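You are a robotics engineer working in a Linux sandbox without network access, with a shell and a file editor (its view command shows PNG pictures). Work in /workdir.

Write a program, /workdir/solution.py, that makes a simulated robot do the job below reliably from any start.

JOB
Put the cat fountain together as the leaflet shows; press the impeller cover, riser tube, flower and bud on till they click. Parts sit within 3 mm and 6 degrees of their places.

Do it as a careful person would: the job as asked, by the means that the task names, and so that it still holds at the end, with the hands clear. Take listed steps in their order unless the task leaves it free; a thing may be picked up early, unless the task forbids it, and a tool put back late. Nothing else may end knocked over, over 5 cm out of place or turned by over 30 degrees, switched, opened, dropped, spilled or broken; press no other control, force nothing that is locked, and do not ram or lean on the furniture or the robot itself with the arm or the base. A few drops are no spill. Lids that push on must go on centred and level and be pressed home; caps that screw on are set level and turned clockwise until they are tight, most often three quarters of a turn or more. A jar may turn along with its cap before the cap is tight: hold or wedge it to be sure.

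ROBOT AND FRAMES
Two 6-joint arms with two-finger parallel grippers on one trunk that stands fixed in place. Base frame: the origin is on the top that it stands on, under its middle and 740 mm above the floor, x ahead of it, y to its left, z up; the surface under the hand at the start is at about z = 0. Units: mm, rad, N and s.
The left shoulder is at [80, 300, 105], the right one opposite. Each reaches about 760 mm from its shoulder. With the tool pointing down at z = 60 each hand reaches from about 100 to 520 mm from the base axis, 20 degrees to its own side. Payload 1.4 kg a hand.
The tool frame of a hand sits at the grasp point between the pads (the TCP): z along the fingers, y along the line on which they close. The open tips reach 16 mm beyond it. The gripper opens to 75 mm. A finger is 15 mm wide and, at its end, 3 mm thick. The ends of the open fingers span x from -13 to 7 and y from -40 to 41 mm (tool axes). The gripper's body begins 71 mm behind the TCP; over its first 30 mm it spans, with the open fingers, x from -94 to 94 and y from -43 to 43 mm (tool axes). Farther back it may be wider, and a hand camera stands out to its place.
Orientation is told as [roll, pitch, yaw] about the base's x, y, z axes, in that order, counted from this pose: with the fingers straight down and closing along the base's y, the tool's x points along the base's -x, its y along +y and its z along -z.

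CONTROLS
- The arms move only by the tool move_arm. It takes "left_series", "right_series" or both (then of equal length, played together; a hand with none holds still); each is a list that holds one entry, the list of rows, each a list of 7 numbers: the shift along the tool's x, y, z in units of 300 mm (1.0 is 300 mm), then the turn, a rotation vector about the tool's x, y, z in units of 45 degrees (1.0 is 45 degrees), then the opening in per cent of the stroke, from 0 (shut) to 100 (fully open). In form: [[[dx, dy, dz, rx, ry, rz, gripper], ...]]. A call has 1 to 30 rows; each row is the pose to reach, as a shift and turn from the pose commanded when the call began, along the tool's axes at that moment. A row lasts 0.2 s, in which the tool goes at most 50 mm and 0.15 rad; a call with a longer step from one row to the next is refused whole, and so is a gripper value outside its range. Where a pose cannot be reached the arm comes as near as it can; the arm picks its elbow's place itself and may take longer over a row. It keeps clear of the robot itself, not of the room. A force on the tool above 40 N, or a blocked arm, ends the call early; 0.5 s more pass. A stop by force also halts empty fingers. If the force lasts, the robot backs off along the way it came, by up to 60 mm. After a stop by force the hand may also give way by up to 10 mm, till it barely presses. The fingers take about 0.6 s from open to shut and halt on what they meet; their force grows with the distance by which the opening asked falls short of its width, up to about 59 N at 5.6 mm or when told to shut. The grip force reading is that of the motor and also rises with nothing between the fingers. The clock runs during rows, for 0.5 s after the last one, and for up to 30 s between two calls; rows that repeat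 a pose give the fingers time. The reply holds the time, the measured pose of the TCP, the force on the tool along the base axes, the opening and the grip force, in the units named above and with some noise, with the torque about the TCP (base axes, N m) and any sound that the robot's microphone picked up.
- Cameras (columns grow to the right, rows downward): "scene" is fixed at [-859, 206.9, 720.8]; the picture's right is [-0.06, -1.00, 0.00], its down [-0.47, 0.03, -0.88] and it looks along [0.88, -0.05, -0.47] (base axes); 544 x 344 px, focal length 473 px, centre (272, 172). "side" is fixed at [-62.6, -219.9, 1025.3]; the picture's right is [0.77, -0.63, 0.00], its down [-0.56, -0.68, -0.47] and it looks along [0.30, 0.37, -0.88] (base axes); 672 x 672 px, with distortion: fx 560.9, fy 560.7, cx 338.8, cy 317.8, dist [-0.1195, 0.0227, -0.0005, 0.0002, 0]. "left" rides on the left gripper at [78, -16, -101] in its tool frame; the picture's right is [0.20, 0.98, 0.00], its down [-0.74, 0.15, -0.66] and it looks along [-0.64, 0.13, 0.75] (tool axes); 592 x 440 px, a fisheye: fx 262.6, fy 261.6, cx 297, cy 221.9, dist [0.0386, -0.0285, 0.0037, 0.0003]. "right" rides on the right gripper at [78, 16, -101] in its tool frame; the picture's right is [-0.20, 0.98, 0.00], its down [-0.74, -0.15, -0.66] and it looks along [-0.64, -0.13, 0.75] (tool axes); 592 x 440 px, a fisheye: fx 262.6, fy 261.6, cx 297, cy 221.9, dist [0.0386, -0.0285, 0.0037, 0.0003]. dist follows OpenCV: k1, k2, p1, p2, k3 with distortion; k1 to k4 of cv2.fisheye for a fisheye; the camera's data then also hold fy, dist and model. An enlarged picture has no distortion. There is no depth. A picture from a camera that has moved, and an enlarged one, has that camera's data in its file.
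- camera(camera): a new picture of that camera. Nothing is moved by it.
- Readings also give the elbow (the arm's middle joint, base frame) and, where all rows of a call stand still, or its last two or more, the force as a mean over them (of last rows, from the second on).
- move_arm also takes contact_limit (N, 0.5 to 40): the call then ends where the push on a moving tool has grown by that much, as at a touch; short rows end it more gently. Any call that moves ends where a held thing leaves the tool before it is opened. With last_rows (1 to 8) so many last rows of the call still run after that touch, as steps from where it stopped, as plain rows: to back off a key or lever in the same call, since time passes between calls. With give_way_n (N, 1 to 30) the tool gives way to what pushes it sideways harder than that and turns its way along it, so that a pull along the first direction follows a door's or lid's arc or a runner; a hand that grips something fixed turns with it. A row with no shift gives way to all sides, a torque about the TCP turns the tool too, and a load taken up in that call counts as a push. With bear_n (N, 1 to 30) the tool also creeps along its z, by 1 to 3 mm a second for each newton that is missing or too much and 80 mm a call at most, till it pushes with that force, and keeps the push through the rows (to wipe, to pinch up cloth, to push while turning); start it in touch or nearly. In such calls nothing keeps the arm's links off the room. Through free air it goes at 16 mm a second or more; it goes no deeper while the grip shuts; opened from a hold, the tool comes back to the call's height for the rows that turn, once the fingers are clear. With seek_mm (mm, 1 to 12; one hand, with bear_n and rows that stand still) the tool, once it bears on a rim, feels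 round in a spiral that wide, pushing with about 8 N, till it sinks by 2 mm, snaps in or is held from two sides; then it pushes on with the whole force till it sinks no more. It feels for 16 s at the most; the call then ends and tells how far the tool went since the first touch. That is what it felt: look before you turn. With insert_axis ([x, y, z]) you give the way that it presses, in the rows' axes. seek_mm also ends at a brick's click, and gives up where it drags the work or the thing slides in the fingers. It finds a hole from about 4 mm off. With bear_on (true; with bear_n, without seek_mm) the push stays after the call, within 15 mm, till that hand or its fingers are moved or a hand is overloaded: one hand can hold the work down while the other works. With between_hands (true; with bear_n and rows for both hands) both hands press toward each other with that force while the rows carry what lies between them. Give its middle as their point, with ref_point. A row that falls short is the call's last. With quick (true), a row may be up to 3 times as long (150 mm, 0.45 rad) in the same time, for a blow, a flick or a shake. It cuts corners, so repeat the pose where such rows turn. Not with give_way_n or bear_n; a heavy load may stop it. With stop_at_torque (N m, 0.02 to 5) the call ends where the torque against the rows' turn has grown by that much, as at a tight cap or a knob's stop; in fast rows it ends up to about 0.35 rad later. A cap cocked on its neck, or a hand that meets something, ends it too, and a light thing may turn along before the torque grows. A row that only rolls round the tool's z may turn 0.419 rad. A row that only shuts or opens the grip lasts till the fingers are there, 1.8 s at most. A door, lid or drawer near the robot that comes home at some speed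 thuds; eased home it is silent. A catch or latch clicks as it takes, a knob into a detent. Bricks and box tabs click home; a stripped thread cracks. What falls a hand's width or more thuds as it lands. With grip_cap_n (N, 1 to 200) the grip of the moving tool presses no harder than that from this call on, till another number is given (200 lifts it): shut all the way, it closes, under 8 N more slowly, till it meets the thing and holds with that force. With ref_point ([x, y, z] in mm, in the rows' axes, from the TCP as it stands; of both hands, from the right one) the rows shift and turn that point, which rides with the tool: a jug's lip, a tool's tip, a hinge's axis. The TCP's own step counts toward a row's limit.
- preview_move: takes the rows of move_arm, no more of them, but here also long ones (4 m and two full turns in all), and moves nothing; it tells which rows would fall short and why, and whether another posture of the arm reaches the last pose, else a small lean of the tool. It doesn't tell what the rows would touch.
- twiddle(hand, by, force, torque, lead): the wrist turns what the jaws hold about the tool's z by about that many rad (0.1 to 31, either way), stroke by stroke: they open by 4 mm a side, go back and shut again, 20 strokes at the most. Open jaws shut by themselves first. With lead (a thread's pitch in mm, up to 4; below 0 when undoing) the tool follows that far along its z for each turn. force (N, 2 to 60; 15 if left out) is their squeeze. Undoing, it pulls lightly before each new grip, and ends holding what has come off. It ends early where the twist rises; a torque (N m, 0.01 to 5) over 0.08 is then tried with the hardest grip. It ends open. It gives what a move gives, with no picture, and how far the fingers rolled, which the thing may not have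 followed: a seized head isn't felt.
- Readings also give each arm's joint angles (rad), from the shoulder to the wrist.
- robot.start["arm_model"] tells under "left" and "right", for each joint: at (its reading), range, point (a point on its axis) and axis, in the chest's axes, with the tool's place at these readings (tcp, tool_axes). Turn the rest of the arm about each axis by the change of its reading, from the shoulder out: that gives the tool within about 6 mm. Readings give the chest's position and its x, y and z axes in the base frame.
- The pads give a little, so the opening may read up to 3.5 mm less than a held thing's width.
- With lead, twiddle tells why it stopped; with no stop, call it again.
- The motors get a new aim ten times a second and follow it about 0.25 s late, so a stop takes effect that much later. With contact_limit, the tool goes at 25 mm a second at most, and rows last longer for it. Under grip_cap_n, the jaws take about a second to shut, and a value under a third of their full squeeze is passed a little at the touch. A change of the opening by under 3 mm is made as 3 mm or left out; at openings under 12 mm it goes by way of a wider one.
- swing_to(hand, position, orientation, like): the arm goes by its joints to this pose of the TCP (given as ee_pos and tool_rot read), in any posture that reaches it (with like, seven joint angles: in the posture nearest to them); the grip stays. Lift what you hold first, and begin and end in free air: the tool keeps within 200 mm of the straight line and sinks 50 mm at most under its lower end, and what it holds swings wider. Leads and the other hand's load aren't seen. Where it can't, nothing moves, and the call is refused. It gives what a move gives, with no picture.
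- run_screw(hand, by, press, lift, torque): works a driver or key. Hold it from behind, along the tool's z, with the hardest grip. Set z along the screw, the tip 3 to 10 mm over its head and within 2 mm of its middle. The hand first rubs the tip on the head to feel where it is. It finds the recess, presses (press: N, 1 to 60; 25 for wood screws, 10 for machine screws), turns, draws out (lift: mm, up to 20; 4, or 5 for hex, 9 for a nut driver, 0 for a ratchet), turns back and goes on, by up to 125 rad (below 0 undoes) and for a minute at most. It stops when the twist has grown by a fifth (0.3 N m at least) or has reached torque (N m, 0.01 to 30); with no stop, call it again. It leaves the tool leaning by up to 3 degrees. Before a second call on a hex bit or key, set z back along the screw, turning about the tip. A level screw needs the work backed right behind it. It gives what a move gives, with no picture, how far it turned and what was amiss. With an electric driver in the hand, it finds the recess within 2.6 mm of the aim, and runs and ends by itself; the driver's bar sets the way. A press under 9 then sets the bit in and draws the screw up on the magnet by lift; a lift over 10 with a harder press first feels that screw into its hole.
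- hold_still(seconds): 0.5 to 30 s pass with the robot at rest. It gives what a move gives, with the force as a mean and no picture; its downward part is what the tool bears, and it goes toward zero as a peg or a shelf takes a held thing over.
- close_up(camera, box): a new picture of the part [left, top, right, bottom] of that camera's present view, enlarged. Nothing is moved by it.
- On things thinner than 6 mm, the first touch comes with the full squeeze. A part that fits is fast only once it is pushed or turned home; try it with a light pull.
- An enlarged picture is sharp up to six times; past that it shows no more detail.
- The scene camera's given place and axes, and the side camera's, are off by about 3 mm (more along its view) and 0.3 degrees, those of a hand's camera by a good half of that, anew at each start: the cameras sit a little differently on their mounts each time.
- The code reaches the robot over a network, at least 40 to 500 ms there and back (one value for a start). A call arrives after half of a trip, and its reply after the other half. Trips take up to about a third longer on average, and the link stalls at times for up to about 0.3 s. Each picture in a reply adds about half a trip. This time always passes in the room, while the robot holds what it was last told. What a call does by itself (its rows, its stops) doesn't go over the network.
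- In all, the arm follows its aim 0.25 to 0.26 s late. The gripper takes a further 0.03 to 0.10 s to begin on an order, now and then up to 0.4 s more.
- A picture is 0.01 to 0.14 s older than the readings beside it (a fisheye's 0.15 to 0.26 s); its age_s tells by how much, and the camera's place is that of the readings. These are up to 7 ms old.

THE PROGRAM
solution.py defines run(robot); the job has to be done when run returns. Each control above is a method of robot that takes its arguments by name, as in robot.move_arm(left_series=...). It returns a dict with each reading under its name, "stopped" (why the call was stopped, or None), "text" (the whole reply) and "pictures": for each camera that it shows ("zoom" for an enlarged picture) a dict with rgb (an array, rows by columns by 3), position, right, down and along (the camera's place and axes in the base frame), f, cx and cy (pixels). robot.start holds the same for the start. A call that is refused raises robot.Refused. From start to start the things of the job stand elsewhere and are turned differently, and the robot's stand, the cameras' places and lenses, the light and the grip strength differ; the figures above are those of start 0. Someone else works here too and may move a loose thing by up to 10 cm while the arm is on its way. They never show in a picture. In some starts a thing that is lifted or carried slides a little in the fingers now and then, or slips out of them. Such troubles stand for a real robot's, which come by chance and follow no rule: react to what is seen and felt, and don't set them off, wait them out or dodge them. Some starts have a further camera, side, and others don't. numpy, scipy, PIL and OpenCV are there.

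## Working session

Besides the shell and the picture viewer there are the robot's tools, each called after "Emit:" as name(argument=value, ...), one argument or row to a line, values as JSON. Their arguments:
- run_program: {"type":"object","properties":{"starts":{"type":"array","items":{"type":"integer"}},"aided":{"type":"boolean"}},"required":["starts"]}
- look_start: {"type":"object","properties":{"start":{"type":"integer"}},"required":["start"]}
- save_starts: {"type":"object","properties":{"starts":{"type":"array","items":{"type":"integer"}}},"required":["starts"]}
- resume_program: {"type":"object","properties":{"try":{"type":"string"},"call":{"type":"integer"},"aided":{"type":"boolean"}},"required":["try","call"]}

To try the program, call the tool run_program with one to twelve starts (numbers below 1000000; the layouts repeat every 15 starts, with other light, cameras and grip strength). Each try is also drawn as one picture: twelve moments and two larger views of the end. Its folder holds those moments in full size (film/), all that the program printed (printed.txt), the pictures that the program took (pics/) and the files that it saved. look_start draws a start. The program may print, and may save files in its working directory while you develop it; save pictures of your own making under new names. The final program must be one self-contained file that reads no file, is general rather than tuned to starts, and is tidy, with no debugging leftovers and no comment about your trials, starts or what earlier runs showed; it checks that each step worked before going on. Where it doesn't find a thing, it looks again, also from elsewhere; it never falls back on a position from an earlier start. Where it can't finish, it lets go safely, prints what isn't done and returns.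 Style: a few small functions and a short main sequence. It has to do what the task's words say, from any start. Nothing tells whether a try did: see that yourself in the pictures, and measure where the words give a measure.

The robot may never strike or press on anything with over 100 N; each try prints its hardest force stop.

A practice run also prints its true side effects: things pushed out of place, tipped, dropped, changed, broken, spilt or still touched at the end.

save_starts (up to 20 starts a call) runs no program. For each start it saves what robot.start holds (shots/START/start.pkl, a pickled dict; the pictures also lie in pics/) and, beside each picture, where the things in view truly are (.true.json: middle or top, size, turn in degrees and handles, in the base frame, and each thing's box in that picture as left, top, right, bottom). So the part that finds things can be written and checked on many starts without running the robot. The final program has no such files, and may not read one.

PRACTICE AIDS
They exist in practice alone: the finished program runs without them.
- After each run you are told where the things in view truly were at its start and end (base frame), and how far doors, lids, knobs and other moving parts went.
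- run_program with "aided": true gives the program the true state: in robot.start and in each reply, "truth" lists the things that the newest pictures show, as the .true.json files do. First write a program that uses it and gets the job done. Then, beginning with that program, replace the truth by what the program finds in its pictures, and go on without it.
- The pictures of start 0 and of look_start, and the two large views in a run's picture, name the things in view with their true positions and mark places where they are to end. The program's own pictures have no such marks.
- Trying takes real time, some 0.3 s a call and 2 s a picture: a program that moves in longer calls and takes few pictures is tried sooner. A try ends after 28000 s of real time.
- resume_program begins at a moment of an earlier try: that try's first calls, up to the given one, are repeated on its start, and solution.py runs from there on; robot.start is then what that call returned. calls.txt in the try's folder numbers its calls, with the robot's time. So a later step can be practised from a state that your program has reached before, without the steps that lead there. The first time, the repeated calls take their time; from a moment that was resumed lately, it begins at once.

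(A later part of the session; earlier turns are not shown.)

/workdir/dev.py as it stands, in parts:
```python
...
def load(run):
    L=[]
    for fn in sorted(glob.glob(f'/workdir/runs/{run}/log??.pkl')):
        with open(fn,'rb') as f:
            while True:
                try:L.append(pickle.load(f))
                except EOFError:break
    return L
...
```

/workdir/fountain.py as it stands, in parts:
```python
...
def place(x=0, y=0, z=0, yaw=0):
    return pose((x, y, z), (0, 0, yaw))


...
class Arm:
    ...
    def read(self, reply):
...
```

```bash
cd /workdir && cat src/e_plan.py; cat pf.py m.py
```

```text
# ---------------------------------------------------------------- planning

# Where a part is gripped: the spot (x, y, height of the fingertips), the width there, the force, the headings that fit.
# A rough hold serves only to fetch the part from afar.
Hold = collections.namedtuple('Hold', 'spot width force headings rough', defaults=((0,), False))
HOLDS = {
    'pump': [Hold((0, 0, 13), 42, 40, (0, 180)), Hold((9, 0, 13), 42, 40, (180,)), Hold((21, 0, 31.5), 12, 55, range(0, 360, 30), True)],
    'impeller': [Hold((0, 0, 17), 19.5, 25)],
    'cover': [Hold((0, 0, 5), 32, 50)],
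    'sleeve': [Hold((0, 0, 7), 47, 5)],
    'tube': [Hold((0, 0, 34), 18, 55)],
    'deck': [Hold((0, 0, 9.5), 32, 55, range(0, 180, 15))],
    'filter': [Hold((0, 0, 8), 49, 25), Hold((-3, 0, 9), 49, 25, rough=True)],
    'dish': [Hold((0, 0, 11.5), 32, 55, range(0, 180, 15))],
    'flower': [Hold((0, 0, 20), 12, 55)],
    'bud': [Hold((0, 0, 2.5), 23, 50)],
}
Grasp = collections.namedtuple('Grasp', 'arm pose width force rough cost aside', defaults=(0,))


def grasps(arm, part):
    """The ways to hold the part, with the hand's pose in the part's frame.

    A toppled part is taken by the very tips. Close to the arm's foot the hand leans far inward and stands aside,
    so that one finger sweeps the part to the other.
    """
    toppled = lean_of(part.pose) > 25
    tilts = (-53, -46, -39, -32, -20, 0, 20, 32, 39, 46, 53, *range(70, 291, 20)) if toppled else \
        (0, 6, 12, 18, 24, 32, 40, 46, 49, 51, 52, 53, -10, -20, -30, INWARD)
    for spot, width, force, headings, rough in HOLDS[part.kind]:
        for heading, tilt in itertools.product(headings, tilts):
            t = np.radians(tilt)
            rise, back = (3, 13) if toppled else (8 * np.cos(t) + 6 * abs(np.sin(t)), 8)
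            G = place(*spot, np.radians(heading)) @ pose((3, 0, rise + 1.6) if tilt == INWARD else rise * UP, (0, -t, 0))
            for aside in (34.5 - width / 2, width / 2 - 34.5) if tilt == INWARD else [0]:
                yield Grasp(arm, G @ place(z=back), width, force, rough or abs(tilt) > 32,
                            0 if toppled else (tilt / 15) ** 2 + 4 * rough, aside)


def all_grasps(arms, part):
    return dict(enumerate(grasp for arm in arms for grasp in grasps(arm, part)))


def gap(grasp):
    return min(grasp.width + 18 + 2 * abs(grasp.aside), 75)


def crowding(arm, q, T, balls, things):
    """How near the arm comes to the things and the table with its hand at T; infinite if it touches."""
    hand, (shoulder, links) = np.c_[apply(T, balls[:, :3]), balls[:, 3]], np.split(arm.arm_balls(q), [3])
    own, other = np.vstack([hand, links]), arm.other.parked
    room = np.minimum(distance(things, own[:, :3], 70), own[:, 2])
    room = np.minimum(room, (cdist(own[:, :3], other[:, :3]) - other[:, 3] - 15).min(1))
    room[:len(hand)] = np.minimum(room[:len(hand)], cdist(hand[:, :3], links[:3, :3]).min(1) - 45)
    room -= own[:, 3]
    at_shoulder = distance([thing for thing in things if thing.kind != 'foot'], shoulder[:, :3]).min() - 46.5
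    if min(room.min(), at_shoulder) < 0:
        return np.inf
    return 12 * np.exp(-(room + 14 * (norm(own[:, :3] - T[:3, 3], axis=1) < 45)).min() / 7) + 5 * np.exp(-at_shoulder / 1.5)


def strain(q):
    """How near a posture lies to the ends of the wrist's travel and of the arm's reach."""
    return (q[5] / 1.8) ** 4 + q[4] ** 2 + 4 * np.exp((q[3] - LIMITS[1, 3]) / 0.08) + 30 * np.exp((STRAIGHT - q[2]) / 0.15)


def hidden(part, eye, things):
    """From 0 to 1, how much one of the large things comes between the part and the eye."""
    return 1 - max(distance([thing for thing in things if thing.radius > 60], np.linspace(part.middle(), eye, 40)[8:], 12).min(), 0) / 12


def raised(arm, T, height):
    """The pose that far above T. Close to the arm's foot it also lies farther out, clear of the upper arm."""
    out = (T - arm.foot)[:3, 3] * [1, 1, 0]
    return pose(height * (UP + 0.7 * unit(out) * (norm(out) < 125))) @ T


def best_turn(grasp, part, T, lift, things):
    """The best of the hand's poses that hold the part at T, as (cost, pose); it has to be free to rise by lift."""
    arm, best, balls, count = grasp.arm, (np.inf, None), grasp.arm.hand_balls(gap(grasp)), TURNS.get(part.kind, 24)
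    others, aside, part = [thing for thing in things if thing is not part], place(y=grasp.aside * (T is part.pose)), part.at(T)
    for k in range(count):
        hand = T @ place(yaw=2 * np.pi * k / count) @ grasp.pose @ aside
        cost = 5 * sum(norm((hand - failed)[:3, 3]) < 60 and norm((hand - failed)[:3, :3]) < 0.7 for failed in arm.failures)
        for P, worth in (raised(arm, hand, lift), 15), (hand, 6):
            q = arm.solve(P, 0.045)
            cost += np.inf if q is None else strain(q)
            if cost < best[0]:
                cost += crowding(arm, q, P, balls, [*others, part]) + worth * hidden(part, (P @ arm.mount)[:3, 3], others)
        if cost < best[0] and arm.allows(q, gap(grasp)):
            best = cost, hand
    return best


def options(candidates, part, T, lift, things):
    """Those of the numbered grasps that work at T, each with its cost and the hand's pose."""
    found = {k: best_turn(grasp, part, T, lift, things) for k, grasp in candidates.items()}
    return {k: way for k, way in found.items() if way[1] is not None}


def hover(arm, T, height):
    """The pose that far above T, or as far above as the arm gets."""
    return next((P for P in (raised(arm, T, z) for z in np.arange(height, 0, -2)) if arm.solve(P, 0.01) is not None), T)


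def column(arm, T, balls, level):
    """Postures that raise the hand from T till all of it is above the level, leaning outward where it has to."""
    path = []
    for _ in range(60):
        if (apply(T, balls[:, :3])[:, 2] - balls[:, 3]).min() > level:
            break
        q = arm.solve(raised(arm, T, 15))
        if q is None:
            T = pose(T[:3, 3], 0.04 * unit(np.cross((T - arm.foot)[:3, 3], UP))) @ pose(-T[:3, 3]) @ T
        else:
            T, path = raised(arm, T, 15), path + [q]
    return path


def route(arm, goal, things):
    """Postures that lead up and over everything, and those that then lead down to the goal."""
    balls, rng = arm.hand_balls(max(arm.grip, arm.opening)), np.random.default_rng(0)
    if arm.load:
        points = apply(arm.held, arm.load.outline[0][::1 + len(arm.load.outline[0]) // 150])
        balls, things = np.vstack([balls, np.c_[points, 0 * points[:, 0]]]), [thing for thing in things if thing is not arm.load]

    def crowd(q):
        return crowding(arm, q, arm.hand(arm.links(q)), balls, things)

    def climb(T):
        path = column(arm, T, balls, max(thing.top() for thing in things if thing.height < 100) + 25)
        return [q for k, q in itertools.takewhile(lambda step: step[0] < 2 or crowd(step[1]) < np.inf, enumerate(path))]

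    if arm.solve(goal, 0) is None:
        raise Trouble('the %s arm does not reach' % arm.name)
    up, down = [arm.q] + climb(arm.hand()), climb(goal)[::-1] + [arm.solve(goal, 0)]
    a, b = up[-1], down[0]
    ends = [(q, min(crowd(q), 12)) for q in (a, b)]
    for attempt in range(400):
        pull, scatter = rng.random() * min(attempt / 8, 1) * np.array([0, 1, 1, 1, 1, 0]), min(attempt / 200, 0.5)
        stops = [a, *(q + pull * (PARK - q) + scatter * rng.normal(size=6) for q in (0.85 * a + 0.15 * b, 0.15 * a + 0.85 * b)), b]
        stops[1:3] = np.clip(stops[1:3], LIMITS[0] + 0.03, LIMITS[1] - 0.03)
        path = [q for u, v in zip(stops, stops[1:]) for q in between(u, v, 0.6)]
        if all(crowd(q) <= max(0.5 + attempt / 100, *(1.2 * c for end, c in ends if norm(q - end) < 0.25), 0) for q in path[:-1]):
            return up[1:] + path, down[1:]
    raise Trouble('the %s arm finds no free way' % arm.name)


def free_spots(part, things, table, near):
    """Upright poses on the table with room for the part, the roomy ones near the given point first."""
    size = part.radius if lean_of(part.pose) > 25 else norm(part.outline[0][:, :2], axis=1).max()
    room = distance([thing for thing in things if thing is not part], table + 5 * UP, size + 50) - size
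    order = np.argsort(norm(table - near, axis=1) - 6 * room)
    taken = []
    for point in table[order][room[order] > 15]:
        if all(norm(point - other) > 45 for other in taken):
            taken.append(point)
            yield from (place(*point, yaw_of(part.pose) + turn) for turn in (0, 1, -1, 2, -2)[:5 if part.kind in TURNS else 1])


def cheapest(every, here, there, weight):
    """The cost and the number of the best grasp that works both here and there."""
    return min([(here[k][0] + there[k][0] + weight * every[k].cost, k) for k in here if k in there], default=(np.inf, None))


def plan_carry(arms, part, seat, lift, things, table):
    """The next carry on an upright part's way to its seat: the grasp, the hand's pose, and a stop on the table if one is needed."""
    every = all_grasps(arms, part)
    first = options(every, part, part.pose, 30, things)
    last = options({k: grasp for k, grasp in every.items() if not grasp.rough}, part, seat, lift, things)
    if not first or not last:
        raise Trouble('no hand reaches the %s' % (part.kind if last else 'place of the ' + part.kind))
    ranks = [sorted((way[0] + weight * every[k].cost, k) for k, way in ways.items())[:10] for ways, weight in ((first, 1), (last, 3))]
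    (cost, choice), stop = cheapest(every, first, last, 3), None
    for count, spot in enumerate(free_spots(part, things, table, 0.7 * seat[:3, 3] + 0.3 * part.pose[:3, 3])):
        if cost < DETOUR + ranks[0][0][0] + ranks[1][0][0] + 1 + count / 3:
            break
        there = options({k: every[k] for _, k in ranks[0] + ranks[1]}, part, spot, 30, things)
        (to, k), (on, _) = cheapest(every, first, there, 1), cheapest(every, there, last, 3)
        if DETOUR + to + on < cost:
            cost, choice, stop = DETOUR + to + on, k, spot
    if choice is None:
        raise Trouble('there is no way to bring the %s to its place' % part.kind)
    return every[choice], first[choice][1], stop


def plan_righting(arms, part, things, table):
    """A carry that stands a toppled part up, or nearly so, or else lays it down where it can be stood up."""
    every = all_grasps(arms, part)
    first = options(every, part, part.pose, 30, things)
    steep = {k: grasp for k, grasp in every.items() if lean_of(grasp.pose) < 54}
    spots = list(itertools.islice(free_spots(part, things, table, part.middle() * [0, 0.5, 0] + [380, 0, 0]), 12))
    found = []
    for angle, turn, extra in [(0, 0, 0), *((20, turn, 10) for turn in range(6) if part.height < 25),
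                               *((TIPPED.get(part.kind, 0), turn, 25) for turn in range(6))]:
        for spot in spots if min(found, default=[np.inf])[0] > extra + 10 else ():
            stop = spot @ place(yaw=turn) @ part.resting(angle)
            cost, k = cheapest(every, first, options({k: every[k] for k in first}, part, stop, 30, things), 0)
            if k is not None and (angle < 25 or options(steep, part, stop, 30, things)):
                found.append((cost + extra, len(found), k, stop))
    if not found:
        raise Trouble('there is no way to stand the %s up' % part.kind)
    _, _, k, stop = min(found)
    return every[k], first[k][1], stop


def far_holds(part):
    """Ways to pinch a far part with the hand rolled so that its camera clears the table, each with its cost.

    A way lists the hand's poses and openings up to the pinch, and last those for letting go. They are told from the table
    under the part's middle, with x ahead. The flower is taken by a petal, the sleeve by its near wall.
    """
    edge = part.kind if part.kind in ('flower', 'sleeve') and lean_of(part.pose) < 25 else None
    width, top = HOLDS[part.kind][-1].width + 10, np.ptp(part.points()[:, 2])
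    for tilt, roll, side in grid((56, 60, 63, 66, 72, 80), [1.57] if edge else (0.35, 0.6, 0.75, 0.9, 1.2), (1, -1)):
        z = 17 * np.sin(np.radians(tilt))
        tips = {'flower': [(-38, z + 2, 28), (-31, z + 1.4, 28), (-16, z - 3, 28), (-16, z, 28)],
                'sleeve': [(-30, 21, 21), (-14.5, 19, 21), (-14.5, 9, 21), (-33, 10, 21), (-26.5, 7, 11), (-28, 9, 30)],
                None: [(-4, 1.7 * top, width), (-2, 1.4 * top, width), (4, 0.55 * top, width), (4, 0.55 * top, width)]}[edge]
        tilts = np.radians([tilt] * (len(tips) - 1) + [52 if edge == 'sleeve' else tilt])
        way = [(pose((x, 0, z), (0, -t, 0)) @ place(z=16, yaw=roll * side), opening) for (x, z, opening), t in zip(tips, tilts)]
        yield way, 4 * roll + {'flower': abs(tilt - 66) / 7, 'sleeve': tilt - 56, None: max(tilt - 66, 0) / 3}[edge]


def plan_drag(arm, part, things):
    """How to draw a part nearer that is too far off to be grasped: the hand's way and the pull; None if it cannot be done."""
    x, y, _ = part.middle() - arm.base[:3, 3]
    ahead = place(*part.middle()[:2], part.points()[:, 2].min(), np.arctan2(y, x))
    others, best = [thing for thing in things if thing is not part], (np.inf, None)
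    for way, extra in far_holds(part):
        for heading, bearing, end in grid((0, -0.3, 0.3), (0, -0.5, 0.5), (-60, -20)):
            hands, balls = [ahead @ place(yaw=heading) @ hand for hand, _ in way], arm.hand_balls(way[0][1])
            pull = (ahead @ place(yaw=bearing))[:3, 0] * (end + min(REACH - np.hypot(x, y), 0)) / np.cos(bearing)
            cost = np.inf if any(arm.solve(hand, 0) is None for hand in hands) else extra + 2 * abs(heading) + 2 * abs(bearing) + end / 10
            for shift in (pose(share * pull + (5 - ahead[2, 3]) * UP) for share in np.linspace(0, 1, 5) if cost < best[0]):
                hand, room = shift @ hands[2], distance(others, apply(shift, part.points())).min()
                q = arm.solve(hand) if room > 8 else None
                cost += np.inf if q is None else (strain(q) + crowding(arm, q, hand, balls, others) + 100 / room) / 3
            if cost < best[0]:
                best = cost, ([(hand, opening) for hand, (_, opening) in zip(hands, way)], pull)
    return best[1]


def remoteness(arms, part):
    return min(norm(part.middle() - arm.base[:3, 3]) for arm in arms)


def too_far(arms, part, things, due):
    """Whether the part lies beyond the arms' grasp. If it is due to be taken, what stands in the way counts too."""
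    away = remoteness(arms, part)
    return away > REACH or due and away > REACH - 100 and not options(all_grasps(arms, part), part, part.pose, 30, things)


def leeway(arm, start, goal, host):
    """How near the load comes to the host on the hand's straight way from the start to the goal."""
    return min(distance([arm.load.at(arm.hand(arm.links(q)) @ arm.held)], host.points()).min() for q in arm.line(goal, 6, start))


def lookout(arm, goal, host, things):
    """A pose near the goal from which the load does not hide the top of its host. Leaning outward, the hand gets higher."""
    balls, others = arm.hand_balls(arm.opening), [thing for thing in things if thing is not arm.load]
    mouth = apply(host.pose, host.height * UP) + 12 * unit(grid((-1, 0, 1), (-1, 0, 1), [0])) + UP
    outward, high = unit(np.cross((goal - arm.foot)[:3, 3], UP)), hover(arm, goal, 28)
    moves = grid(*[np.arange(-165, 166, 15)] * 2, (18, 28, 45), (0, 0.12, 0.24))
    for *shift, lean in sorted(moves, key=lambda v: norm(v[:2]) + 2 * abs(v[2] - 28) + 400 * v[3]):
        T = pose(goal[:3, 3] + shift, lean * outward) @ pose(-goal[:3, 3]) @ goal
        q, load, seen = arm.solve(T), arm.load.at(T @ arm.held), apply(inv(T @ arm.mount), mouth)
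        if (q is not None and apply(inv(T), mouth)[:, 0].max() < 0 and framed(arm.lens(), seen, 15).all()
                and in_sight([load], mouth, (T @ arm.mount)[:3, 3]).all() and distance(others, load.points()).min() > 10
                and crowding(arm, q, T, balls, others) < 4 and leeway(arm, T, high, host) > 11):
            return T
    return hover(arm, goal, 40)


REACH = 675                                            # mm from its foot up to which an arm grasps what is on the table
INWARD = -38                                           # degrees, the farthest that a hand leans toward its own foot
DETOUR = 8
PARK = np.array([0.6, -0.4, 0.15, -0.15, 0, 0])
SURVEY = [(0, -0.1, -0.2, -0.15, 0, 0), (0.6, -0.47, 0.28, -0.31, 0.1, -1.1), (0.16, -0.33, -0.27, -0.12, 0.17, -1.9),
          (-0.76, -0.2, 0.25, -0.2, 0.67, -1.9), (-0.6, -0.2, 0, -0.15, -0.3, -0.3), (-0.34, -0.26, 0.07, -0.23, 0.26, 1.2),
          (0.6, -0.3, 0.2, -0.2, -0.6, 1.85), (-0.55, 0.5, -1.08, -0.12, 0.21, 1.9), (-0.83, -0.06, 0, -0.3, -0.27, 1.85),
          (-0.89, -0.03, 0.06, -0.28, 0.37, 1.6)]
# gates: the heights over its seat at which a part has to get past a rim.
Step = collections.namedtuple('Step', 'kind host seat gates clicks', defaults=(False,))
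STEPS = [Step('pump', 'basin', (-21, 0, 8), [8]), Step('impeller', 'pump', (-15, 0, 19), [16.5]),
         Step('cover', 'pump', (-15, 0, 30), [17, 5.5], True), Step('sleeve', 'cover', (0, 0, 0), [21]),
         Step('tube', 'pump', (21, 0, 30), [14], True), Step('deck', 'tube', (0, 0, 28), [62, 30]),
         Step('filter', 'deck', (-54, 0, 4), [5]), Step('filter', 'deck', (54, 0, 4), [5]),
         Step('dish', 'tube', (0, 0, 52), [36, 6]), Step('flower', 'tube', (0, 0, 82), [12.5], True),
         Step('bud', 'flower', (0, 0, 22), [7.5], True)]
TRUNK = disc(50, 0, 70) + disc(34, 70, 600)
FOOT = slab(76, 204, 0, 0, 22) + disc(55, 22, 150)


import json,sys,pickle,numpy as np,cv2
from fountain import *
np.set_printoptions(precision=1,suppress=True)
class R:pass
r=R();r.start=pickle.load(open('shots/0/start.pkl','rb'))
def view(run,n,name='left',opening=30):
    a=Arm(r,name);p=json.load(open(f'runs/{run}/pics/{n}.json'));p['rgb']=cv2.imread(f'runs/{run}/pics/{n}.png')[...,::-1].copy()
    a.q=a.trailing=angles(inv(a.foot)@camera_pose(p)@inv(a.told_mount));a.opening=opening
    return a,View(a,p)
if __name__=='__main__':
    held=None
    for n in '485','491','497':
        a,v=view('044_start130',n+'_zoom');best=(0,0)
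        for G in [inv(held)] if held is not None else [g.pose for g in grasps(a,Part('deck',place())) if round(lean_of(g.pose)) in(0,12,24)]:
            p=Part('deck',a.hand()@inv(G));q=fit(p,[v],[],(3,2,3,1,6,7),a.hand()@place(z=-8),SEARCHES[:1 if held is None else 6]);best=max(best,(q,p.pose),key=lambda t:t[0])
        h=inv(a.hand())@best[1];print(n,round(best[0],2),a.hand()[:3,3],a.q.round(2).tolist(),twist(best[1])[:3],lean_of(best[1]),lean_of(a.hand()),held is not None and twist(h@inv(held))*[1,1,1,57,57,57]);held=h
import cv2, numpy as np, sys
def montage(files,out,cols,scale=1.0):
    ims=[cv2.imread(f) if isinstance(f,str) else f for f in files]
    ims=[cv2.resize(i,None,fx=scale,fy=scale,interpolation=cv2.INTER_AREA if scale<1 else cv2.INTER_CUBIC) for i in ims]
    h=max(i.shape[0] for i in ims); w=max(i.shape[1] for i in ims)
    rows=(len(ims)+cols-1)//cols
    M=np.zeros((rows*h,cols*w,3),np.uint8)
    for k,i in enumerate(ims):
        M[k//cols*h:k//cols*h+i.shape[0],k%cols*w:k%cols*w+i.shape[1]]=i
    cv2.imwrite(out,M)
if __name__=='__main__':
    montage(sys.argv[4:],sys.argv[1],int(sys.argv[2]),float(sys.argv[3]))
```

```bash
cd /workdir && cat runs/044_start122/printed.txt; ls runs/044_start122/pics | grep png | sed -n 1,400p | tr '\n' ' ' | cut -c1-3000; P=runs/044_start122/pics; python m.py v/a.png 4 0.55 $P/233_zoom.png $P/234_zoom.png $P/249_zoom.png $P/251_zoom.png $P/312_zoom.png $P/313_zoom.png $P/329_zoom.png $P/331_zoom.png
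```

```text
Setback: the sleeve did not sit in its place
Setback: the sleeve did not sit in its place
Setback: the cover is not where it was
Setback: the cover is not where it was
Setback: the cover is not where it was
Setback: the cover is not where it was
Setback: the cover is not where it was
Setback: the cover is not where it was
Setback: the cover is not where it was
Not in place: sleeve, tube, deck, filter, filter, dish, flower, bud
000_left.png 000_right.png 000_scene.png 000_side.png 010_left.png 013_left.png 015_left.png 018_left.png 021_left.png 024_left.png 027_left.png 029_left.png 032_left.png 035_left.png 039_right.png 041_right.png 044_right.png 046_right.png 049_right.png 052_right.png 054_right.png 057_right.png 060_right.png 062_right.png 069_left.png 072_zoom.png 075_zoom.png 084_left.png 086_zoom.png 087_zoom.png 091_zoom.png 092_zoom.png 104_zoom.png 110_right.png 112_zoom.png 114_zoom.png 121_right.png 124_zoom.png 135_left.png 137_zoom.png 140_zoom.png 148_left.png 150_zoom.png 151_zoom.png 152_zoom.png 155_zoom.png 156_zoom.png 167_zoom.png 171_left.png 173_zoom.png 175_zoom.png 182_left.png 184_zoom.png 185_zoom.png 186_zoom.png 190_zoom.png 191_zoom.png 198_zoom.png 199_zoom.png 211_zoom.png 215_left.png 217_zoom.png 219_zoom.png 226_left.png 228_zoom.png 229_zoom.png 230_zoom.png 233_zoom.png 234_zoom.png 249_zoom.png 251_zoom.png 261_right.png 263_right.png 265_right.png 268_right.png 270_right.png 272_right.png 274_right.png 276_right.png 278_right.png 281_right.png 284_left.png 286_zoom.png 295_left.png 297_zoom.png 299_zoom.png 305_left.png 307_zoom.png 308_zoom.png 309_zoom.png 312_zoom.png 313_zoom.png 329_zoom.png 331_zoom.png 341_right.png 343_right.png 345_right.png 347_right.png 349_right.png 351_right.png 353_right.png 355_right.png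 358_right.png 360_right.png 363_left.png 365_zoom.png 374_left.png 376_zoom.png 378_zoom.png 384_left.png 386_zoom.png 387_zoom.png 388_zoom.png 394_right.png 396_right.png 398_right.png 400_right.png 402_right.png 404_right.png 406_right.png 408_right.png 410_right.png 412_right.png 416_left.png 418_zoom.png 427_left.png 429_zoom.png 431_zoom.png 437_left.png 439_zoom.png 440_zoom.png 441_zoom.png 447_right.png 449_right.png 451_right.png 453_right.png 455_right.png 457_right.png 459_right.png 461_right.png 463_right.png 465_right.png 469_left.png 471_zoom.png 479_left.png 481_zoom.png 483_zoom.png 489_left.png 491_zoom.png 492_zoom.png 493_zoom.png 499_right.png 501_right.png 503_right.png 505_right.png 507_right.png 509_right.png 511_right.png 513_right.png 515_right.png 517_right.png 521_left.png 523_zoom.png 531_left.png 533_zoom.png 535_zoom.png 541_left.png 543_zoom.png 544_zoom.png 545_zoom.png 551_right.png 553_right.png 555_right.png 557_right.png 559_right.png 561_right.png 563_right.png 565_right.png 567_right.png 569_right.png 573_left.png 575_zoom.png 584_left.png 586_zoom.png 588_zoom.png 594_left.png 596_zoom.png 597_zoom.png 598_zoom.png 603_right.png 606_right.png 608_right.png 610_right.png 612_right.png 614_right.png 616_right.png 618_right.png 620_right.png 622_right.png 626_left.png 628_zoom.png 637_left.png 639_zoom.png 641_zoom.png 647_left.png 649_zoom.png 650_zoom.png 651_zoom.png 656_right.png 658_right.png 660_right.png 663_right.png 665_right.png 667_right.png 669_right.png 671_right.png 673_right.png 675_right.png 678_left.png 680_zoom.png 689_left.png 691_zoom.png 693_zoom.png 699_lef
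```

View /workdir/v/a.png

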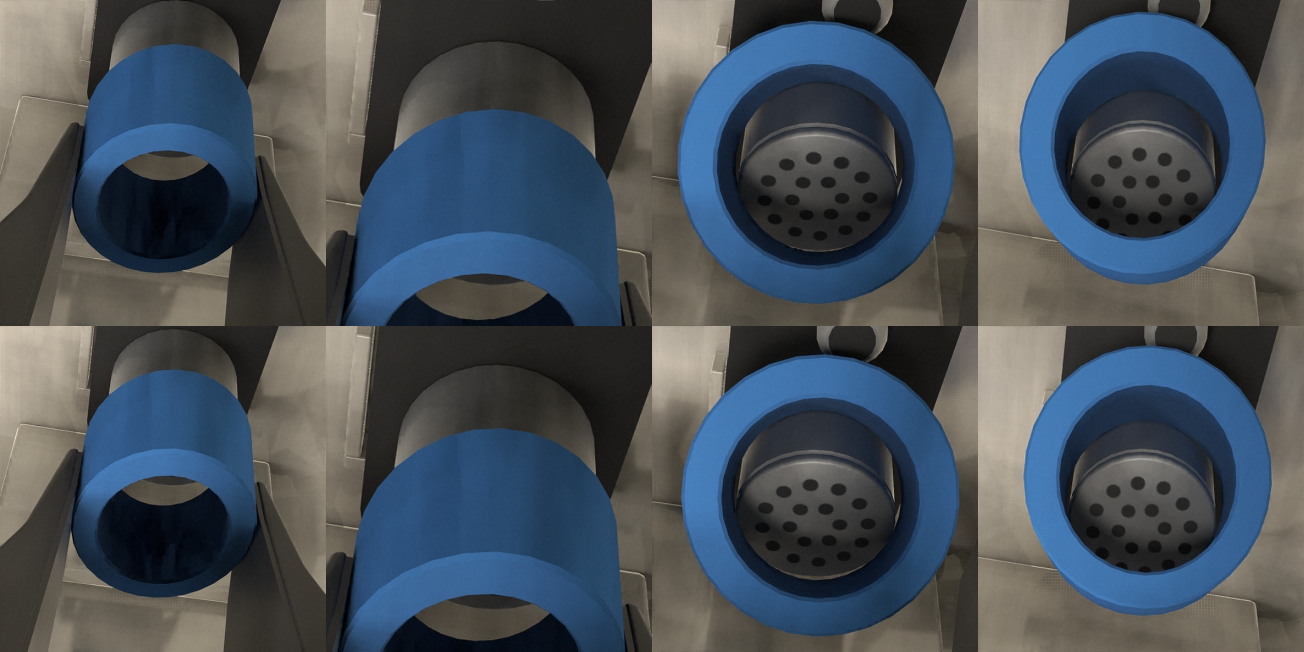

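```bash
cd /workdir && P=runs/044_start122/pics; python m.py v/a.png 4 0.5 $P/308_zoom.png $P/309_zoom.png $P/387_zoom.png $P/388_zoom.png $P/284_left.png $P/286_zoom.png $P/363_left.png $P/365_zoom.png; head -5 runs/044_start122/calls.txt | cut -c1-400; ls runs/044_start122; grep -n -i "close_up" runs/044_start122/calls.txt | sed -n 30,62p | cut -c1-100
```

```text
1 1.2 s swing_to
2 4.2 s move_arm
3 5.4 s swing_to
4 8.4 s move_arm
5 9.6 s swing_to
calls.txt
film
film.png
pics
printed.txt
solution.py
183:183 426.4 s close_up
191:191 445.6 s close_up
192:192 446.7 s close_up
193:193 447.8 s close_up
196:196 453.6 s close_up
197:197 454.7 s close_up
211:211 484.1 s close_up
213:213 488.3 s close_up
245:245 571.5 s close_up
255:255 596.4 s close_up
257:257 599.9 s close_up
264:264 616.1 s close_up
265:265 617.2 s close_up
266:266 618.3 s close_up
269:269 624.2 s close_up
270:270 625.3 s close_up
285:285 656.0 s close_up
287:287 660.1 s close_up
319:319 743.4 s close_up
329:329 768.1 s close_up
331:331 771.6 s close_up
339:339 789.6 s close_up
340:340 790.7 s close_up
341:341 793.3 s close_up
369:369 887.8 s close_up
379:379 910.3 s close_up
381:381 913.7 s close_up
389:389 932.0 s close_up
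390:390 933.1 s close_up
391:391 935.7 s close_up
419:419 1028.4 s close_up
429:429 1052.0 s close_up
431:431 1055.5 s close_up
```

View /workdir/v/a.png

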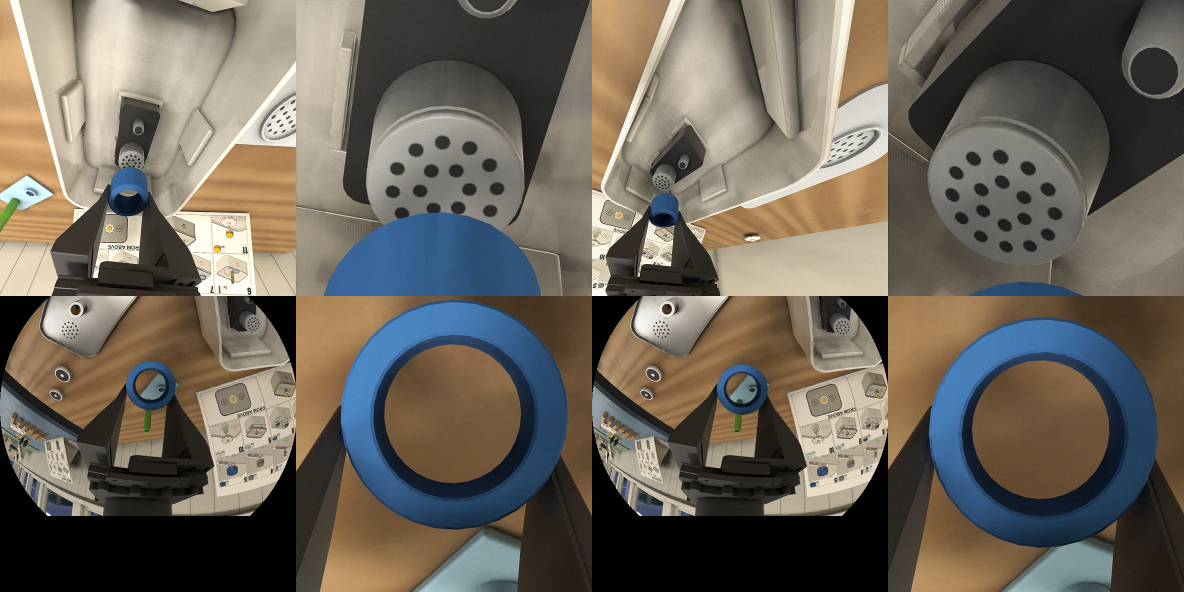

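```bash
cd /workdir && cat so.py; sed -n 1,200p dev.py; ls runs | tr '\n' ' ' | cut -c1-3000
```

```text
import sys,dev,numpy as np
L=dev.load(sys.argv[1]);a,b=map(int,sys.argv[2:4]);kind=sys.argv[4]
import glob
first=min(int(f.split('ck')[-1][:-4]) for f in glob.glob(f'runs/{sys.argv[1]}/ck*.pkl')) if L[0][2]['time_s']>0 else 0
for k,(n,kw,r) in enumerate(L,first):
    if a<=k<=b and n=='move_arm' and not isinstance(r,str):
        h='left' if 'left_series' in kw else 'right'
        t=[t for t in r.get('truth') or [] if dev.NAMES[t['name']]==kind]
        print(k,'z%.1f'%r[h+'_ee_pos'][2],'op',r[h+'_opening'],'gf',r[h+'_grasp_force'],*[('%d %d %d t%d'%(*x['centre'],x['tilt']),x['size']) for x in t][:1])
"""Development helpers: logging proxy and replay."""
import os,pickle,cv2,time,numpy as np,glob
np.set_printoptions(precision=2,suppress=True,linewidth=170)
cv2.setNumThreads(1)
def pack(r):
    r=dict(r);r['pictures']={k:{**p,'rgb':cv2.imencode('.jpg',np.ascontiguousarray(p['rgb'][...,::-1]),[cv2.IMWRITE_JPEG_QUALITY,96,cv2.IMWRITE_JPEG_SAMPLING_FACTOR,cv2.IMWRITE_JPEG_SAMPLING_FACTOR_444])[1]} for k,p in (r.get('pictures') or {}).items()};return r
def unpack(r):
    r=dict(r);r['pictures']={k:{**p,'rgb':cv2.imdecode(p['rgb'],1)[...,::-1].copy()} for k,p in r['pictures'].items()};return r
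class Logged:
    def __init__(s,robot):
        s.robot=robot;s.start=robot.start;s.Refused=robot.Refused;s.n=0;s.truth={};s.keep('start',{},robot.start)
    def keep(s,name,kw,r):
        with open('log%02d.pkl'%(s.n//200),'ab') as f: pickle.dump((name,kw,pack(r) if isinstance(r,dict) else r),f)
        if isinstance(r,dict) and r.get('truth') and r.get('pictures'):
            for n in {t['name'] for t in r['truth']}:
                new=[t for t in r['truth'] if t['name']==n];old=s.truth.get(n,[])
                s.truth[n]=new+sorted(old,key=lambda o:np.linalg.norm(np.subtract(o['centre'],new[0]['centre'])))[len(new):]
    def __getattr__(s,name):
        def call(**kw):
            s.n+=1
            try: r=getattr(s.robot,name)(**kw)
            except s.Refused as e: s.keep(name,kw,str(e));raise
            s.keep(name,kw,r);return r
        return call
def load(run):
    L=[]
    for fn in sorted(glob.glob(f'/workdir/runs/{run}/log??.pkl')):
        with open(fn,'rb') as f:
            while True:
                try:L.append(pickle.load(f))
                except EOFError:break
    return L
class End(BaseException):pass
class Replay:
    class Refused(Exception):pass
    def __init__(s,run): s.L=load(run);s.start=unpack(s.L[0][2]);s.n=0
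    def __getattr__(s,name):
        def call(**kw):
            s.n+=1
            if s.n>=len(s.L) or s.L[s.n][0]!=name: raise End(f'{s.n} {name}')
            if isinstance(s.L[s.n][2],str): raise s.Refused(s.L[s.n][2])
            return unpack(s.L[s.n][2])
        return call
NAMES={'fountain basin':'basin','fountain pump':'pump','pump impeller':'impeller','impeller cover':'cover','sponge sleeve':'sleeve','riser tube':'tube','filter deck':'deck','carbon filter':'filter','drinking dish':'dish','flower spout':'flower','flower bud':'bud','drying stand':'stand','leaflet':'leaflet'}
def truths(L):
    out=[]
    for _,_,r in L:
        for t in (r.get('truth') or []) if isinstance(r,dict) and r.get('pictures') else []:
            n=NAMES.get(t['name'],t['name']);out=[o for o in out if o[0]!=n or n=='filter' and np.linalg.norm(np.subtract(o[1]['centre'],t['centre']))>30]+[(n,t)]
    return out
def rebuild(run,upto=None):
    """arms and all views of a logged run, without running the program"""
    import fountain as F
    R=Replay(run);A={n:F.Arm(R,n) for n in('left','right')};V=[]
    for k,(n,kw,r) in enumerate(R.L[:upto]):
        if k==0 or isinstance(r,str):continue
        if n=='swing_to': a=A[kw['hand']];a.aim=F.angles(F.inv(a.foot)@F.pose(kw['position'],F.Rotation.from_euler('xyz',kw['orientation']).as_rotvec()));a.read(r)
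        elif n=='move_arm':
            a=A['left' if 'left_series' in kw else 'right'];v=np.array(kw[a.name+'_series'][0][-1][:6])*[-300,300,-300,-np.pi/4,np.pi/4,-np.pi/4];a.aim=F.angles(F.chain(a.aim)[0]@F.pose(v[:3],v[3:]));a.read(r)
            if r['stopped'] or not np.isfinite(a.aim).all():a.aim=a.q
        elif n in('camera','close_up') and kw['camera'] in A:
            V.append(F.View(A[kw['camera']],list(unpack(r)['pictures'].values())[0]));V[-1].n=k;V[-1].truth=r.get('truth')
    return R,list(A.values()),V
def tpose(t,z=None):
    import fountain as F
    return F.place(*t['centre'][:2],t['centre'][2]-t['size'][2]/2 if z is None else z,np.radians(t['yaw']))
def overlay(v,parts,scale=1,only=None,gamma=1):
    import fountain as F
    im=cv2.resize((255*(v.rgb[...,::-1]/255.)**gamma).astype(np.uint8),None,fx=scale,fy=scale,interpolation=cv2.INTER_CUBIC if scale>=1 else cv2.INTER_AREA)
    for p in only or parts:
        for u in (v.project(F.apply(p.pose,F.edges_in(v,p,parts)[0]))+.5)*scale-.5: cv2.circle(im,tuple(np.int32(u*16)),14,(0,0,255),-1,cv2.LINE_AA,4)
    return im
002_start0 003_start1 004_start0 005_start7 006_start21 006_start4 006_start6 007_start0 007_start6 007_start7 008_start7 009_start30 010_start30 011_start31 011_start32 011_start33 011_start34 011_start35 011_start36 011_start37 011_start38 011_start39 011_start40 011_start43 011_start44 012_start41 013_start42 014_start35 014_start41 015_start35 016_start35 017_start35 017_start36 017_start41 018_start35 018_start36 018_start41 018_start42 019_start36 020_start34 020_start35 020_start41 021_start34 021_start35 021_start41 022_start35 023_start35 024_start35 025_start35 026_start35 027_start35 028_start46 028_start47 028_start48 028_start49 028_start51 028_start52 029_start45 029_start53 029_start55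 029_start57 029_start59 029_start61 029_start63 029_start67 030_start45 030_start53 030_start55 030_start57 030_start61 030_start63 030_start67 031_start53 031_start55 031_start57 031_start62 031_start64 031_start65 031_start66 031_start69 032_start53 033_start53 034_start68 034_start69 034_start70 034_start71 034_start72 034_start73 034_start74 034_start75 034_start76 034_start78 034_start82 034_start83 035_start83 036_start83 037_start69 037_start72 038_start68 038_start69 038_start71 038_start72 038_start73 038_start76 038_start77 038_start79 038_start80 038_start81 038_start83 038_start89 039_start69 039_start9 040_start69 041_start100 041_start68 041_start83 041_start84 041_start88 041_start89 041_start90 041_start91 041_start92 041_start93 041_start98 041_start99 042_start101 042_start102 042_start103 042_start105 042_start108 042_start110 042_start111 042_start113 042_start114 042_start118 042_start128 042_start129 043_start104 043_start106 043_start107 043_start109 043_start112 043_start115 043_start117 043_start133 043_start144 043_start159 044_start120 044_start121 044_start122 044_start123 044_start124 044_start125 044_start126 044_start127 044_start130 044_start131 044_start134 044_start143 
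```

```bash
cd /workdir && cat > s5.py <<'E'
import sys,dev,glob,re,pickle,numpy as np,fountain as F
for d in sorted(sum([glob.glob('runs/%s_*'%p) for p in sys.argv[1:]],[])):
    run=d[5:]
    try:T=open(d+'/out.txt').read()
    except:continue
    ns=[(int(m.group(1)),m.group(2)) for m in re.finditer(r'(?m)^(\d+)   over (\[.*?\])',T)]
    if not ns:continue
    L=dev.load(run)
    if L[0][2]['time_s']>0:continue
    for n,ov in ns:
        s=''
        for k in range(n,n+6):
            nm,kw,r=L[k]
            if nm!='move_arm' or isinstance(r,str):continue
            h='left' if 'left_series' in kw else 'right'
            t=[t for t in r.get('truth') or [] if dev.NAMES[t['name']]=='sleeve']
            yaw=r[h+'_tool_rot'][2];R=F.place(yaw=-yaw)[:3,:3];p=R@r[h+'_ee_pos']
            if k==n:
                p0=p;c=[t for t in r['truth'] if dev.NAMES[t['name']]=='cover']
                s+=' off%s'%(R@np.subtract(t[0]['centre'],c[0]['centre']))[:2].round(0).astype(int) if c and t else ''
            s+=' |%.0f %s'%(r[h+'_opening'],'%d/%d'%(t[0]['centre'][2],t[0]['tilt']) if t else '')
            if k==n+2:s+=' d%s'%(p-p0).round(1)
        print(run[:3]+run[9:],s.replace('  ',' '))
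E
OMP_NUM_THREADS=1 python s5.py 038 041 042 043
```

```text
03869  off[-1 0] |37 72/1 |37 72/1 |46 50/0 d[ 0.3 0.4 -0.1] |46 50/0 |46 50/0 |46 50/0
03871  off[0 0] |37 73/1 |37 73/1 |46 50/0 d[-0.2 -0.2 0.1] |46 50/0 |46 50/0 |46 50/0
03872  off[ 0 -1] |34 72/0 |34 72/0 |46 50/0 d[-0. -0.1 0. ] |46 50/0 |46 50/0 |46 50/0
03873  off[1 1] |38 73/1 |38 73/1 |46 50/0 d[-0.1 -0.  0. ] |46 50/0 |46 50/0 |46 50/0
03876  off[-2 -1] |38 75/1 |38 75/1 |46 50/0 d[0. 0. 0.1] |46 50/0 |46 50/0 |46 50/0
03877  off[-1 0] |37 73/0 |37 73/0 |46 50/0 d[-0.3 0.1 0. ] |46 50/0 |46 50/0 |46 50/0
03879  off[-1 0] |38 74/0 |38 74/0 |45 50/0 d[-0.1 0.  0. ] |45 50/0 |45 50/0 |45 50/0
03880  off[0 0] |36 72/1 |36 72/1 |46 50/0 d[-0.  0.2 -0.2] |46 50/0 |46 50/0 |46 50/0
03881  off[ 0 -1] |38 72/0 |38 72/0 |46 50/0 d[-0.2 0.  0. ] |46 50/0 |46 50/0 |46 50/0
041100  off[ 0 -1] |37 73/0 |37 73/0 |46 50/0 d[-0.6 0.2 -0.1] |46 50/0 |46 50/0 |46 50/0
04168  off[0 0] |37 73/1 |37 73/1 |46 50/0 d[-0.1 -0.1 0.1] |46 50/0 |46 50/0 |46 50/0
04184  off[ 0 -1] |37 72/0 |37 72/0 |46 50/0 d[0.1 0.3 0. ] |46 50/0 |46 50/0 |46 50/0
04188  off[0 1] |38 74/1 |38 74/1 |46 50/0 d[-0.2 0.5 -0.2] |46 50/0 |46 50/0 |46 50/0
04189  off[-1 -1] |37 73/1 |37 73/1 |46 61/13 d[-0.1 -0.1 0. ] |46 61/13 |46 60/12 |46 60/12
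04190  off[1 0] |38 73/0 |38 73/0 |46 50/0 d[0.2 0. 0. ] |46 50/0 |46 50/0 |46 50/0
04191  off[-1 -1] |37 73/0 |37 73/0 |46 50/0 d[-0.1 0.2 0.1] |46 50/0 |46 50/0 |46 50/0
04192  off[-1 0] |37 72/1 |37 72/1 |46 50/0 d[-0.6 0.3 0. ] |46 50/0 |46 50/0 |46 50/0
04193  off[ 1 -1] |36 71/0 |36 71/0 |46 50/0 d[-0.5 -0. -0.1] |46 50/0 |46 50/0 |46 50/0
04199  off[ 1 -1] |36 72/1 |36 72/1 |46 50/0 d[-0. -0.1 -0.1] |46 50/0 |46 50/0 |46 50/0
042101  off[-1 0] |37 72/1 |37 72/1 |46 50/0 d[ 0.3 0.3 -0.1] |46 50/0 |46 50/0 |46 50/0
042102  off[1 0] |37 71/0 |37 71/0 |45 50/0 d[0.3 0.3 0. ] |45 50/0 |45 50/0 |45 50/0
042103  off[1 1] |35 73/0 |35 73/0 |46 50/0 d[-0. -0.1 0. ] |46 50/0 |46 50/0 |46 50/0
042105  off[0 0] |35 73/0 |35 73/0 |46 50/0 d[-0.1 -0.1 -0.1] |46 50/0 |46 50/0 |46 50/0
042108  off[1 0] |37 72/0 |37 72/0 |46 50/0 d[0.2 0.1 0. ] |46 50/0 |46 50/0 |46 50/0
042110  off[-1 -1] |38 74/1 |38 74/1 |46 50/0 d[-0.3 -0.3 0. ] |46 50/0 |46 50/0 |46 50/0
042111  off[ 1 -1] |37 72/0 |37 72/0 |46 50/0 d[0.1 1.2 0. ] |46 50/0 |46 50/0 |46 50/0
042113  off[1 1] |35 72/0 |35 72/0 |46 50/0 d[-0.1 -0.1 -0.1] |46 50/0 |46 50/0 |46 50/0
042114  off[-1 -1] |37 72/1 |37 72/1 |46 50/0 d[0.2 0.1 0. ] |46 50/0 |46 50/0 |46 50/0
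042118  off[0 1] |35 71/0 |35 71/0 |46 50/0 d[0. 0. 0.] |46 50/0 |46 50/0 |46 50/0
042128  off[-1 -1] |38 73/0 |38 73/0 |46 50/0 d[ 0.2 -0.5 -0.1] |46 50/0 |46 50/0 |46 50/0
042129  off[-1 -1] |36 73/1 |36 73/1 |46 50/0 d[-0.6 0.1 -0.1] |46 50/0 |46 50/0 |46 50/0
043104  off[0 0] |33 72/1 |33 72/1 |46 50/0 d[-0.1 1.2 -0.2] |46 50/0 |46 50/0 |46 50/0
043106  off[-2 -1] |35 72/0 |35 72/0 |46 50/0 d[ 0.2 -0.2 0.1] |46 50/0 |46 50/0 |46 50/0
043107  off[-1 0] |37 72/1 |37 72/1 |46 63/42 d[-0.7 0.3 0. ] |46 63/42 |46 63/41 |46 63/41
043107  off[0 0] |37 72/1 |37 72/1 |46 50/0 d[-0.1 -0.2 0. ] |46 50/0 |46 50/0 |46 50/0
043109  off[0 0] |34 72/0 |34 72/0 |46 50/0 d[-0. -0.1 0. ] |46 50/0 |46 50/0 |46 50/0
043112  off[-1 0] |36 73/0 |36 73/0 |45 50/0 d[ 0.5 -0.3 0.1] |45 50/0 |45 50/0 |45 50/0
043115  off[0 0] |37 72/1 |37 72/1 |46 50/0 d[-0.2 0.5 0.1] |46 50/0 |46 50/0 |46 50/0
043117  off[0 0] |34 73/0 |34 73/0 |46 50/0 d[0.2 0.5 0.1] |46 50/0 |46 50/0 |46 50/0
043133  off[0 0] |38 73/0 |38 73/0 |46 50/0 d[-0.7 -0.1 0. ] |46 50/0 |46 50/0 |46 50/0
043144  off[0 0] |37 72/1 |37 72/1 |46 50/0 d[ 0.2 -0.3 0.1] |46 50/0 |46 50/0 |46 50/0
043159  off[-1 -1] |36 73/1 |36 73/1 |46 50/0 d[ 0.1 -0. -0.1] |46 50/0 |46 50/0 |46 50/0
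```

```bash
cd /workdir && cat > s6.py <<'E'
import sys,dev,glob,re,pickle,numpy as np,fountain as F
E=[]
for d in sorted(sum([glob.glob('runs/%s_*'%p) for p in sys.argv[1:]],[])):
    run=d[5:]
    try:T=open(d+'/out.txt').read()
    except:continue
    ns=[(int(m.group(1)),m.group(2)) for m in re.finditer(r'(?m)^(\d+)   over \[(.*?)\]',T)]
    if not ns:continue
    L=dev.load(run)
    if L[0][2]['time_s']>0:continue
    for n,ov in ns:
        nm,kw,r=L[n];h='left' if 'left_series' in kw else 'right'
        t,c=[[t for t in r.get('truth') or [] if dev.NAMES[t['name']]==k] for k in('sleeve','cover')]
        if not(t and c):continue
        R=F.place(yaw=-r[h+'_tool_rot'][2])[:3,:3];o=R@np.array(ov.split(),float);tr=R@np.subtract(t[0]['centre'],c[0]['centre']);tr[2]=t[0]['centre'][2]-71
        E.append([*o,*(tr-o),r[h+'_opening'],h=='left'])
        if run[-3:] in('107','t89'):print(run,np.round(E[-1],1))
E=np.array(E,float);print(len(E),E.mean(0),E.std(0));print(np.corrcoef(E.T)[3:6]);print(E[E[:,7]>0].mean(0),E[E[:,7]<1].mean(0))
E
OMP_NUM_THREADS=1 python s6.py 034 038 041 042 043; grep -n -B9 -A3 " over " runs/043_start107/out.txt | cut -c1-170 | head -40
```

```text
041_start89 [-0.1  0.1  0.3 -0.6 -0.9  1.7 37.   1. ]
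043_start107 [ 0.  -0.1  0.2 -1.   0.1  0.8 37.3  1. ]
043_start107 [-0.2 -0.2  0.5  0.2  0.2  0.5 36.9  1. ]
53 [ 0.1  -0.03  0.92 -0.2  -0.16  0.57 36.64  0.96] [0.22 0.2  0.54 0.92 0.69 0.83 1.26 0.19]
[[-0.07 -0.22  0.33  1.    0.28 -0.64 -0.29  0.11]
 [ 0.37 -0.27  0.32  0.28  1.   -0.14  0.13 -0.09]
 [ 0.11  0.06 -0.27 -0.64 -0.14  1.    0.4  -0.07]]
[ 0.1  -0.03  0.93 -0.18 -0.17  0.56 36.61  1.  ] [ 0.27  0.07  0.65 -0.72  0.16  0.85 37.35  0.  ]
96-199   fit sleeve 0.79 moved [ 0.5  0.7 -0.3  0.2  0.  -0.2] err [ 1.2  0.3 -0.3] true [341.0, 274.0, 113.0] 0
97-199   fit sleeve 0.79 moved [ 0.5  0.8 -0.4  0.3  0.1 -0.4] err [ 1.2  0.3 -0.4] true [341.0, 274.0, 113.0] 0
98-199 held [ 0.7 -0.1 -0.5  0.1 -0.2 -0.3]
99-200   fit basin 0.71 moved [-0.7 -0.3 -0.9  0.2  0.3  0. ] err [-0.2  0.3 -0. ] true [306.0, 280.0, 48.0] 0
100-201   fit cover 0.76 moved [-0.5 -0.7  1.6  0.1 -0.   0.1] err [-0.3  0.3  1.1] true [341.0, 275.0, 49.0] 0
101-204   fit sleeve 0.79 moved [ 0.1  0.2 -0.1  0.1  0.1 -0.1] err [ 0.9  0.4 -0.4] true [340.0, 274.0, 77.0] 0
102-204   fit sleeve 0.79 moved [ 0.1  0.2 -0.1  0.1  0.1 -0.1] err [ 0.9  0.4 -0.4] true [340.0, 274.0, 77.0] 0
103-204 held [ 0.2 -0.  -0.1  0.1 -0.  -0.1]
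104-205   fit cover 0.77 moved [ 0.1 -0.1 -0.9 -0.1  0.  -0.2] err [-0.3  0.2  0.3] true [341.0, 275.0, 49.0] 0
105:208   over [ 0.  -0.1  0.2] 0.24
106-218   fit sleeve 0.41 moved [-1.2 -0.6 -2.3 -0.8  1.6 -0. ] err [  9.9  -0.3 -14.7] true [330.0, 276.0, 63.0] 40
107-220   fit sleeve 0.31 moved [ 0.3 -1.  -0.1 -0.6  0.7  0. ] err [ 10.2  -1.5 -12.5] true [330.0, 276.0, 63.0] 40
108-220 off [-0.  -0.   0.   0.   0.   0.1]
--
121-272   fit sleeve 0.74 moved [-0.  -0.3  0.4  0.5  0.5 -1.3] err [-0.5  0.5  1.1] true [341.0, 275.0, 111.0] 0
122-272   fit sleeve 0.76 moved [-0.1 -0.3  0.4  0.5  0.6 -2.5] err [-0.6  0.5  1.2] true [341.0, 275.0, 111.0] 0
123-272 held [-0.2 -0.3  0.4  0.4 -0.1 -1.4]
124-273   fit basin 0.69 moved [-1.   0.3 -0.8  0.1  0.   0. ] err [ 0.2 -0.  -0.1] true [306.0, 280.0, 48.0] 0
125-274   fit cover 0.75 moved [ 0.1 -1.1  2.2  0.1 -0.   0.2] err [-0.2  0.3  1.5] true [341.0, 274.0, 49.0] 0
126-277   fit sleeve 0.76 moved [-0.1 -0.   0.1  0.1  0.1 -0.2] err [-0.   0.7  0.8] true [341.0, 274.0, 77.0] 1
127-277   fit sleeve 0.76 moved [-0.1  0.   0.1  0.1  0.1 -0.4] err [-0.   0.7  0.8] true [341.0, 274.0, 77.0] 1
128-277 held [-0.   0.1  0.1  0.1  0.  -0.3]
129-278   fit cover 0.75 moved [ 0.   0.  -0.8 -0.   0.  -0.1] err [-0.2  0.3  0.6] true [341.0, 274.0, 49.0] 0
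130:283   over [-0.2 -0.2  0.5] 0.19
131-293   fit sleeve 0.91 moved [ 0.5  0.  -0.6  0.1 -0.1 -0.1] err [ 0.1 -0.1  0.3] true [341.0, 274.0, 50.0] 0
132-294 off [ 0.5  0.  -0.6  0.1 -0.1 -0.3]
133-296 == tube left 24.0 False
```

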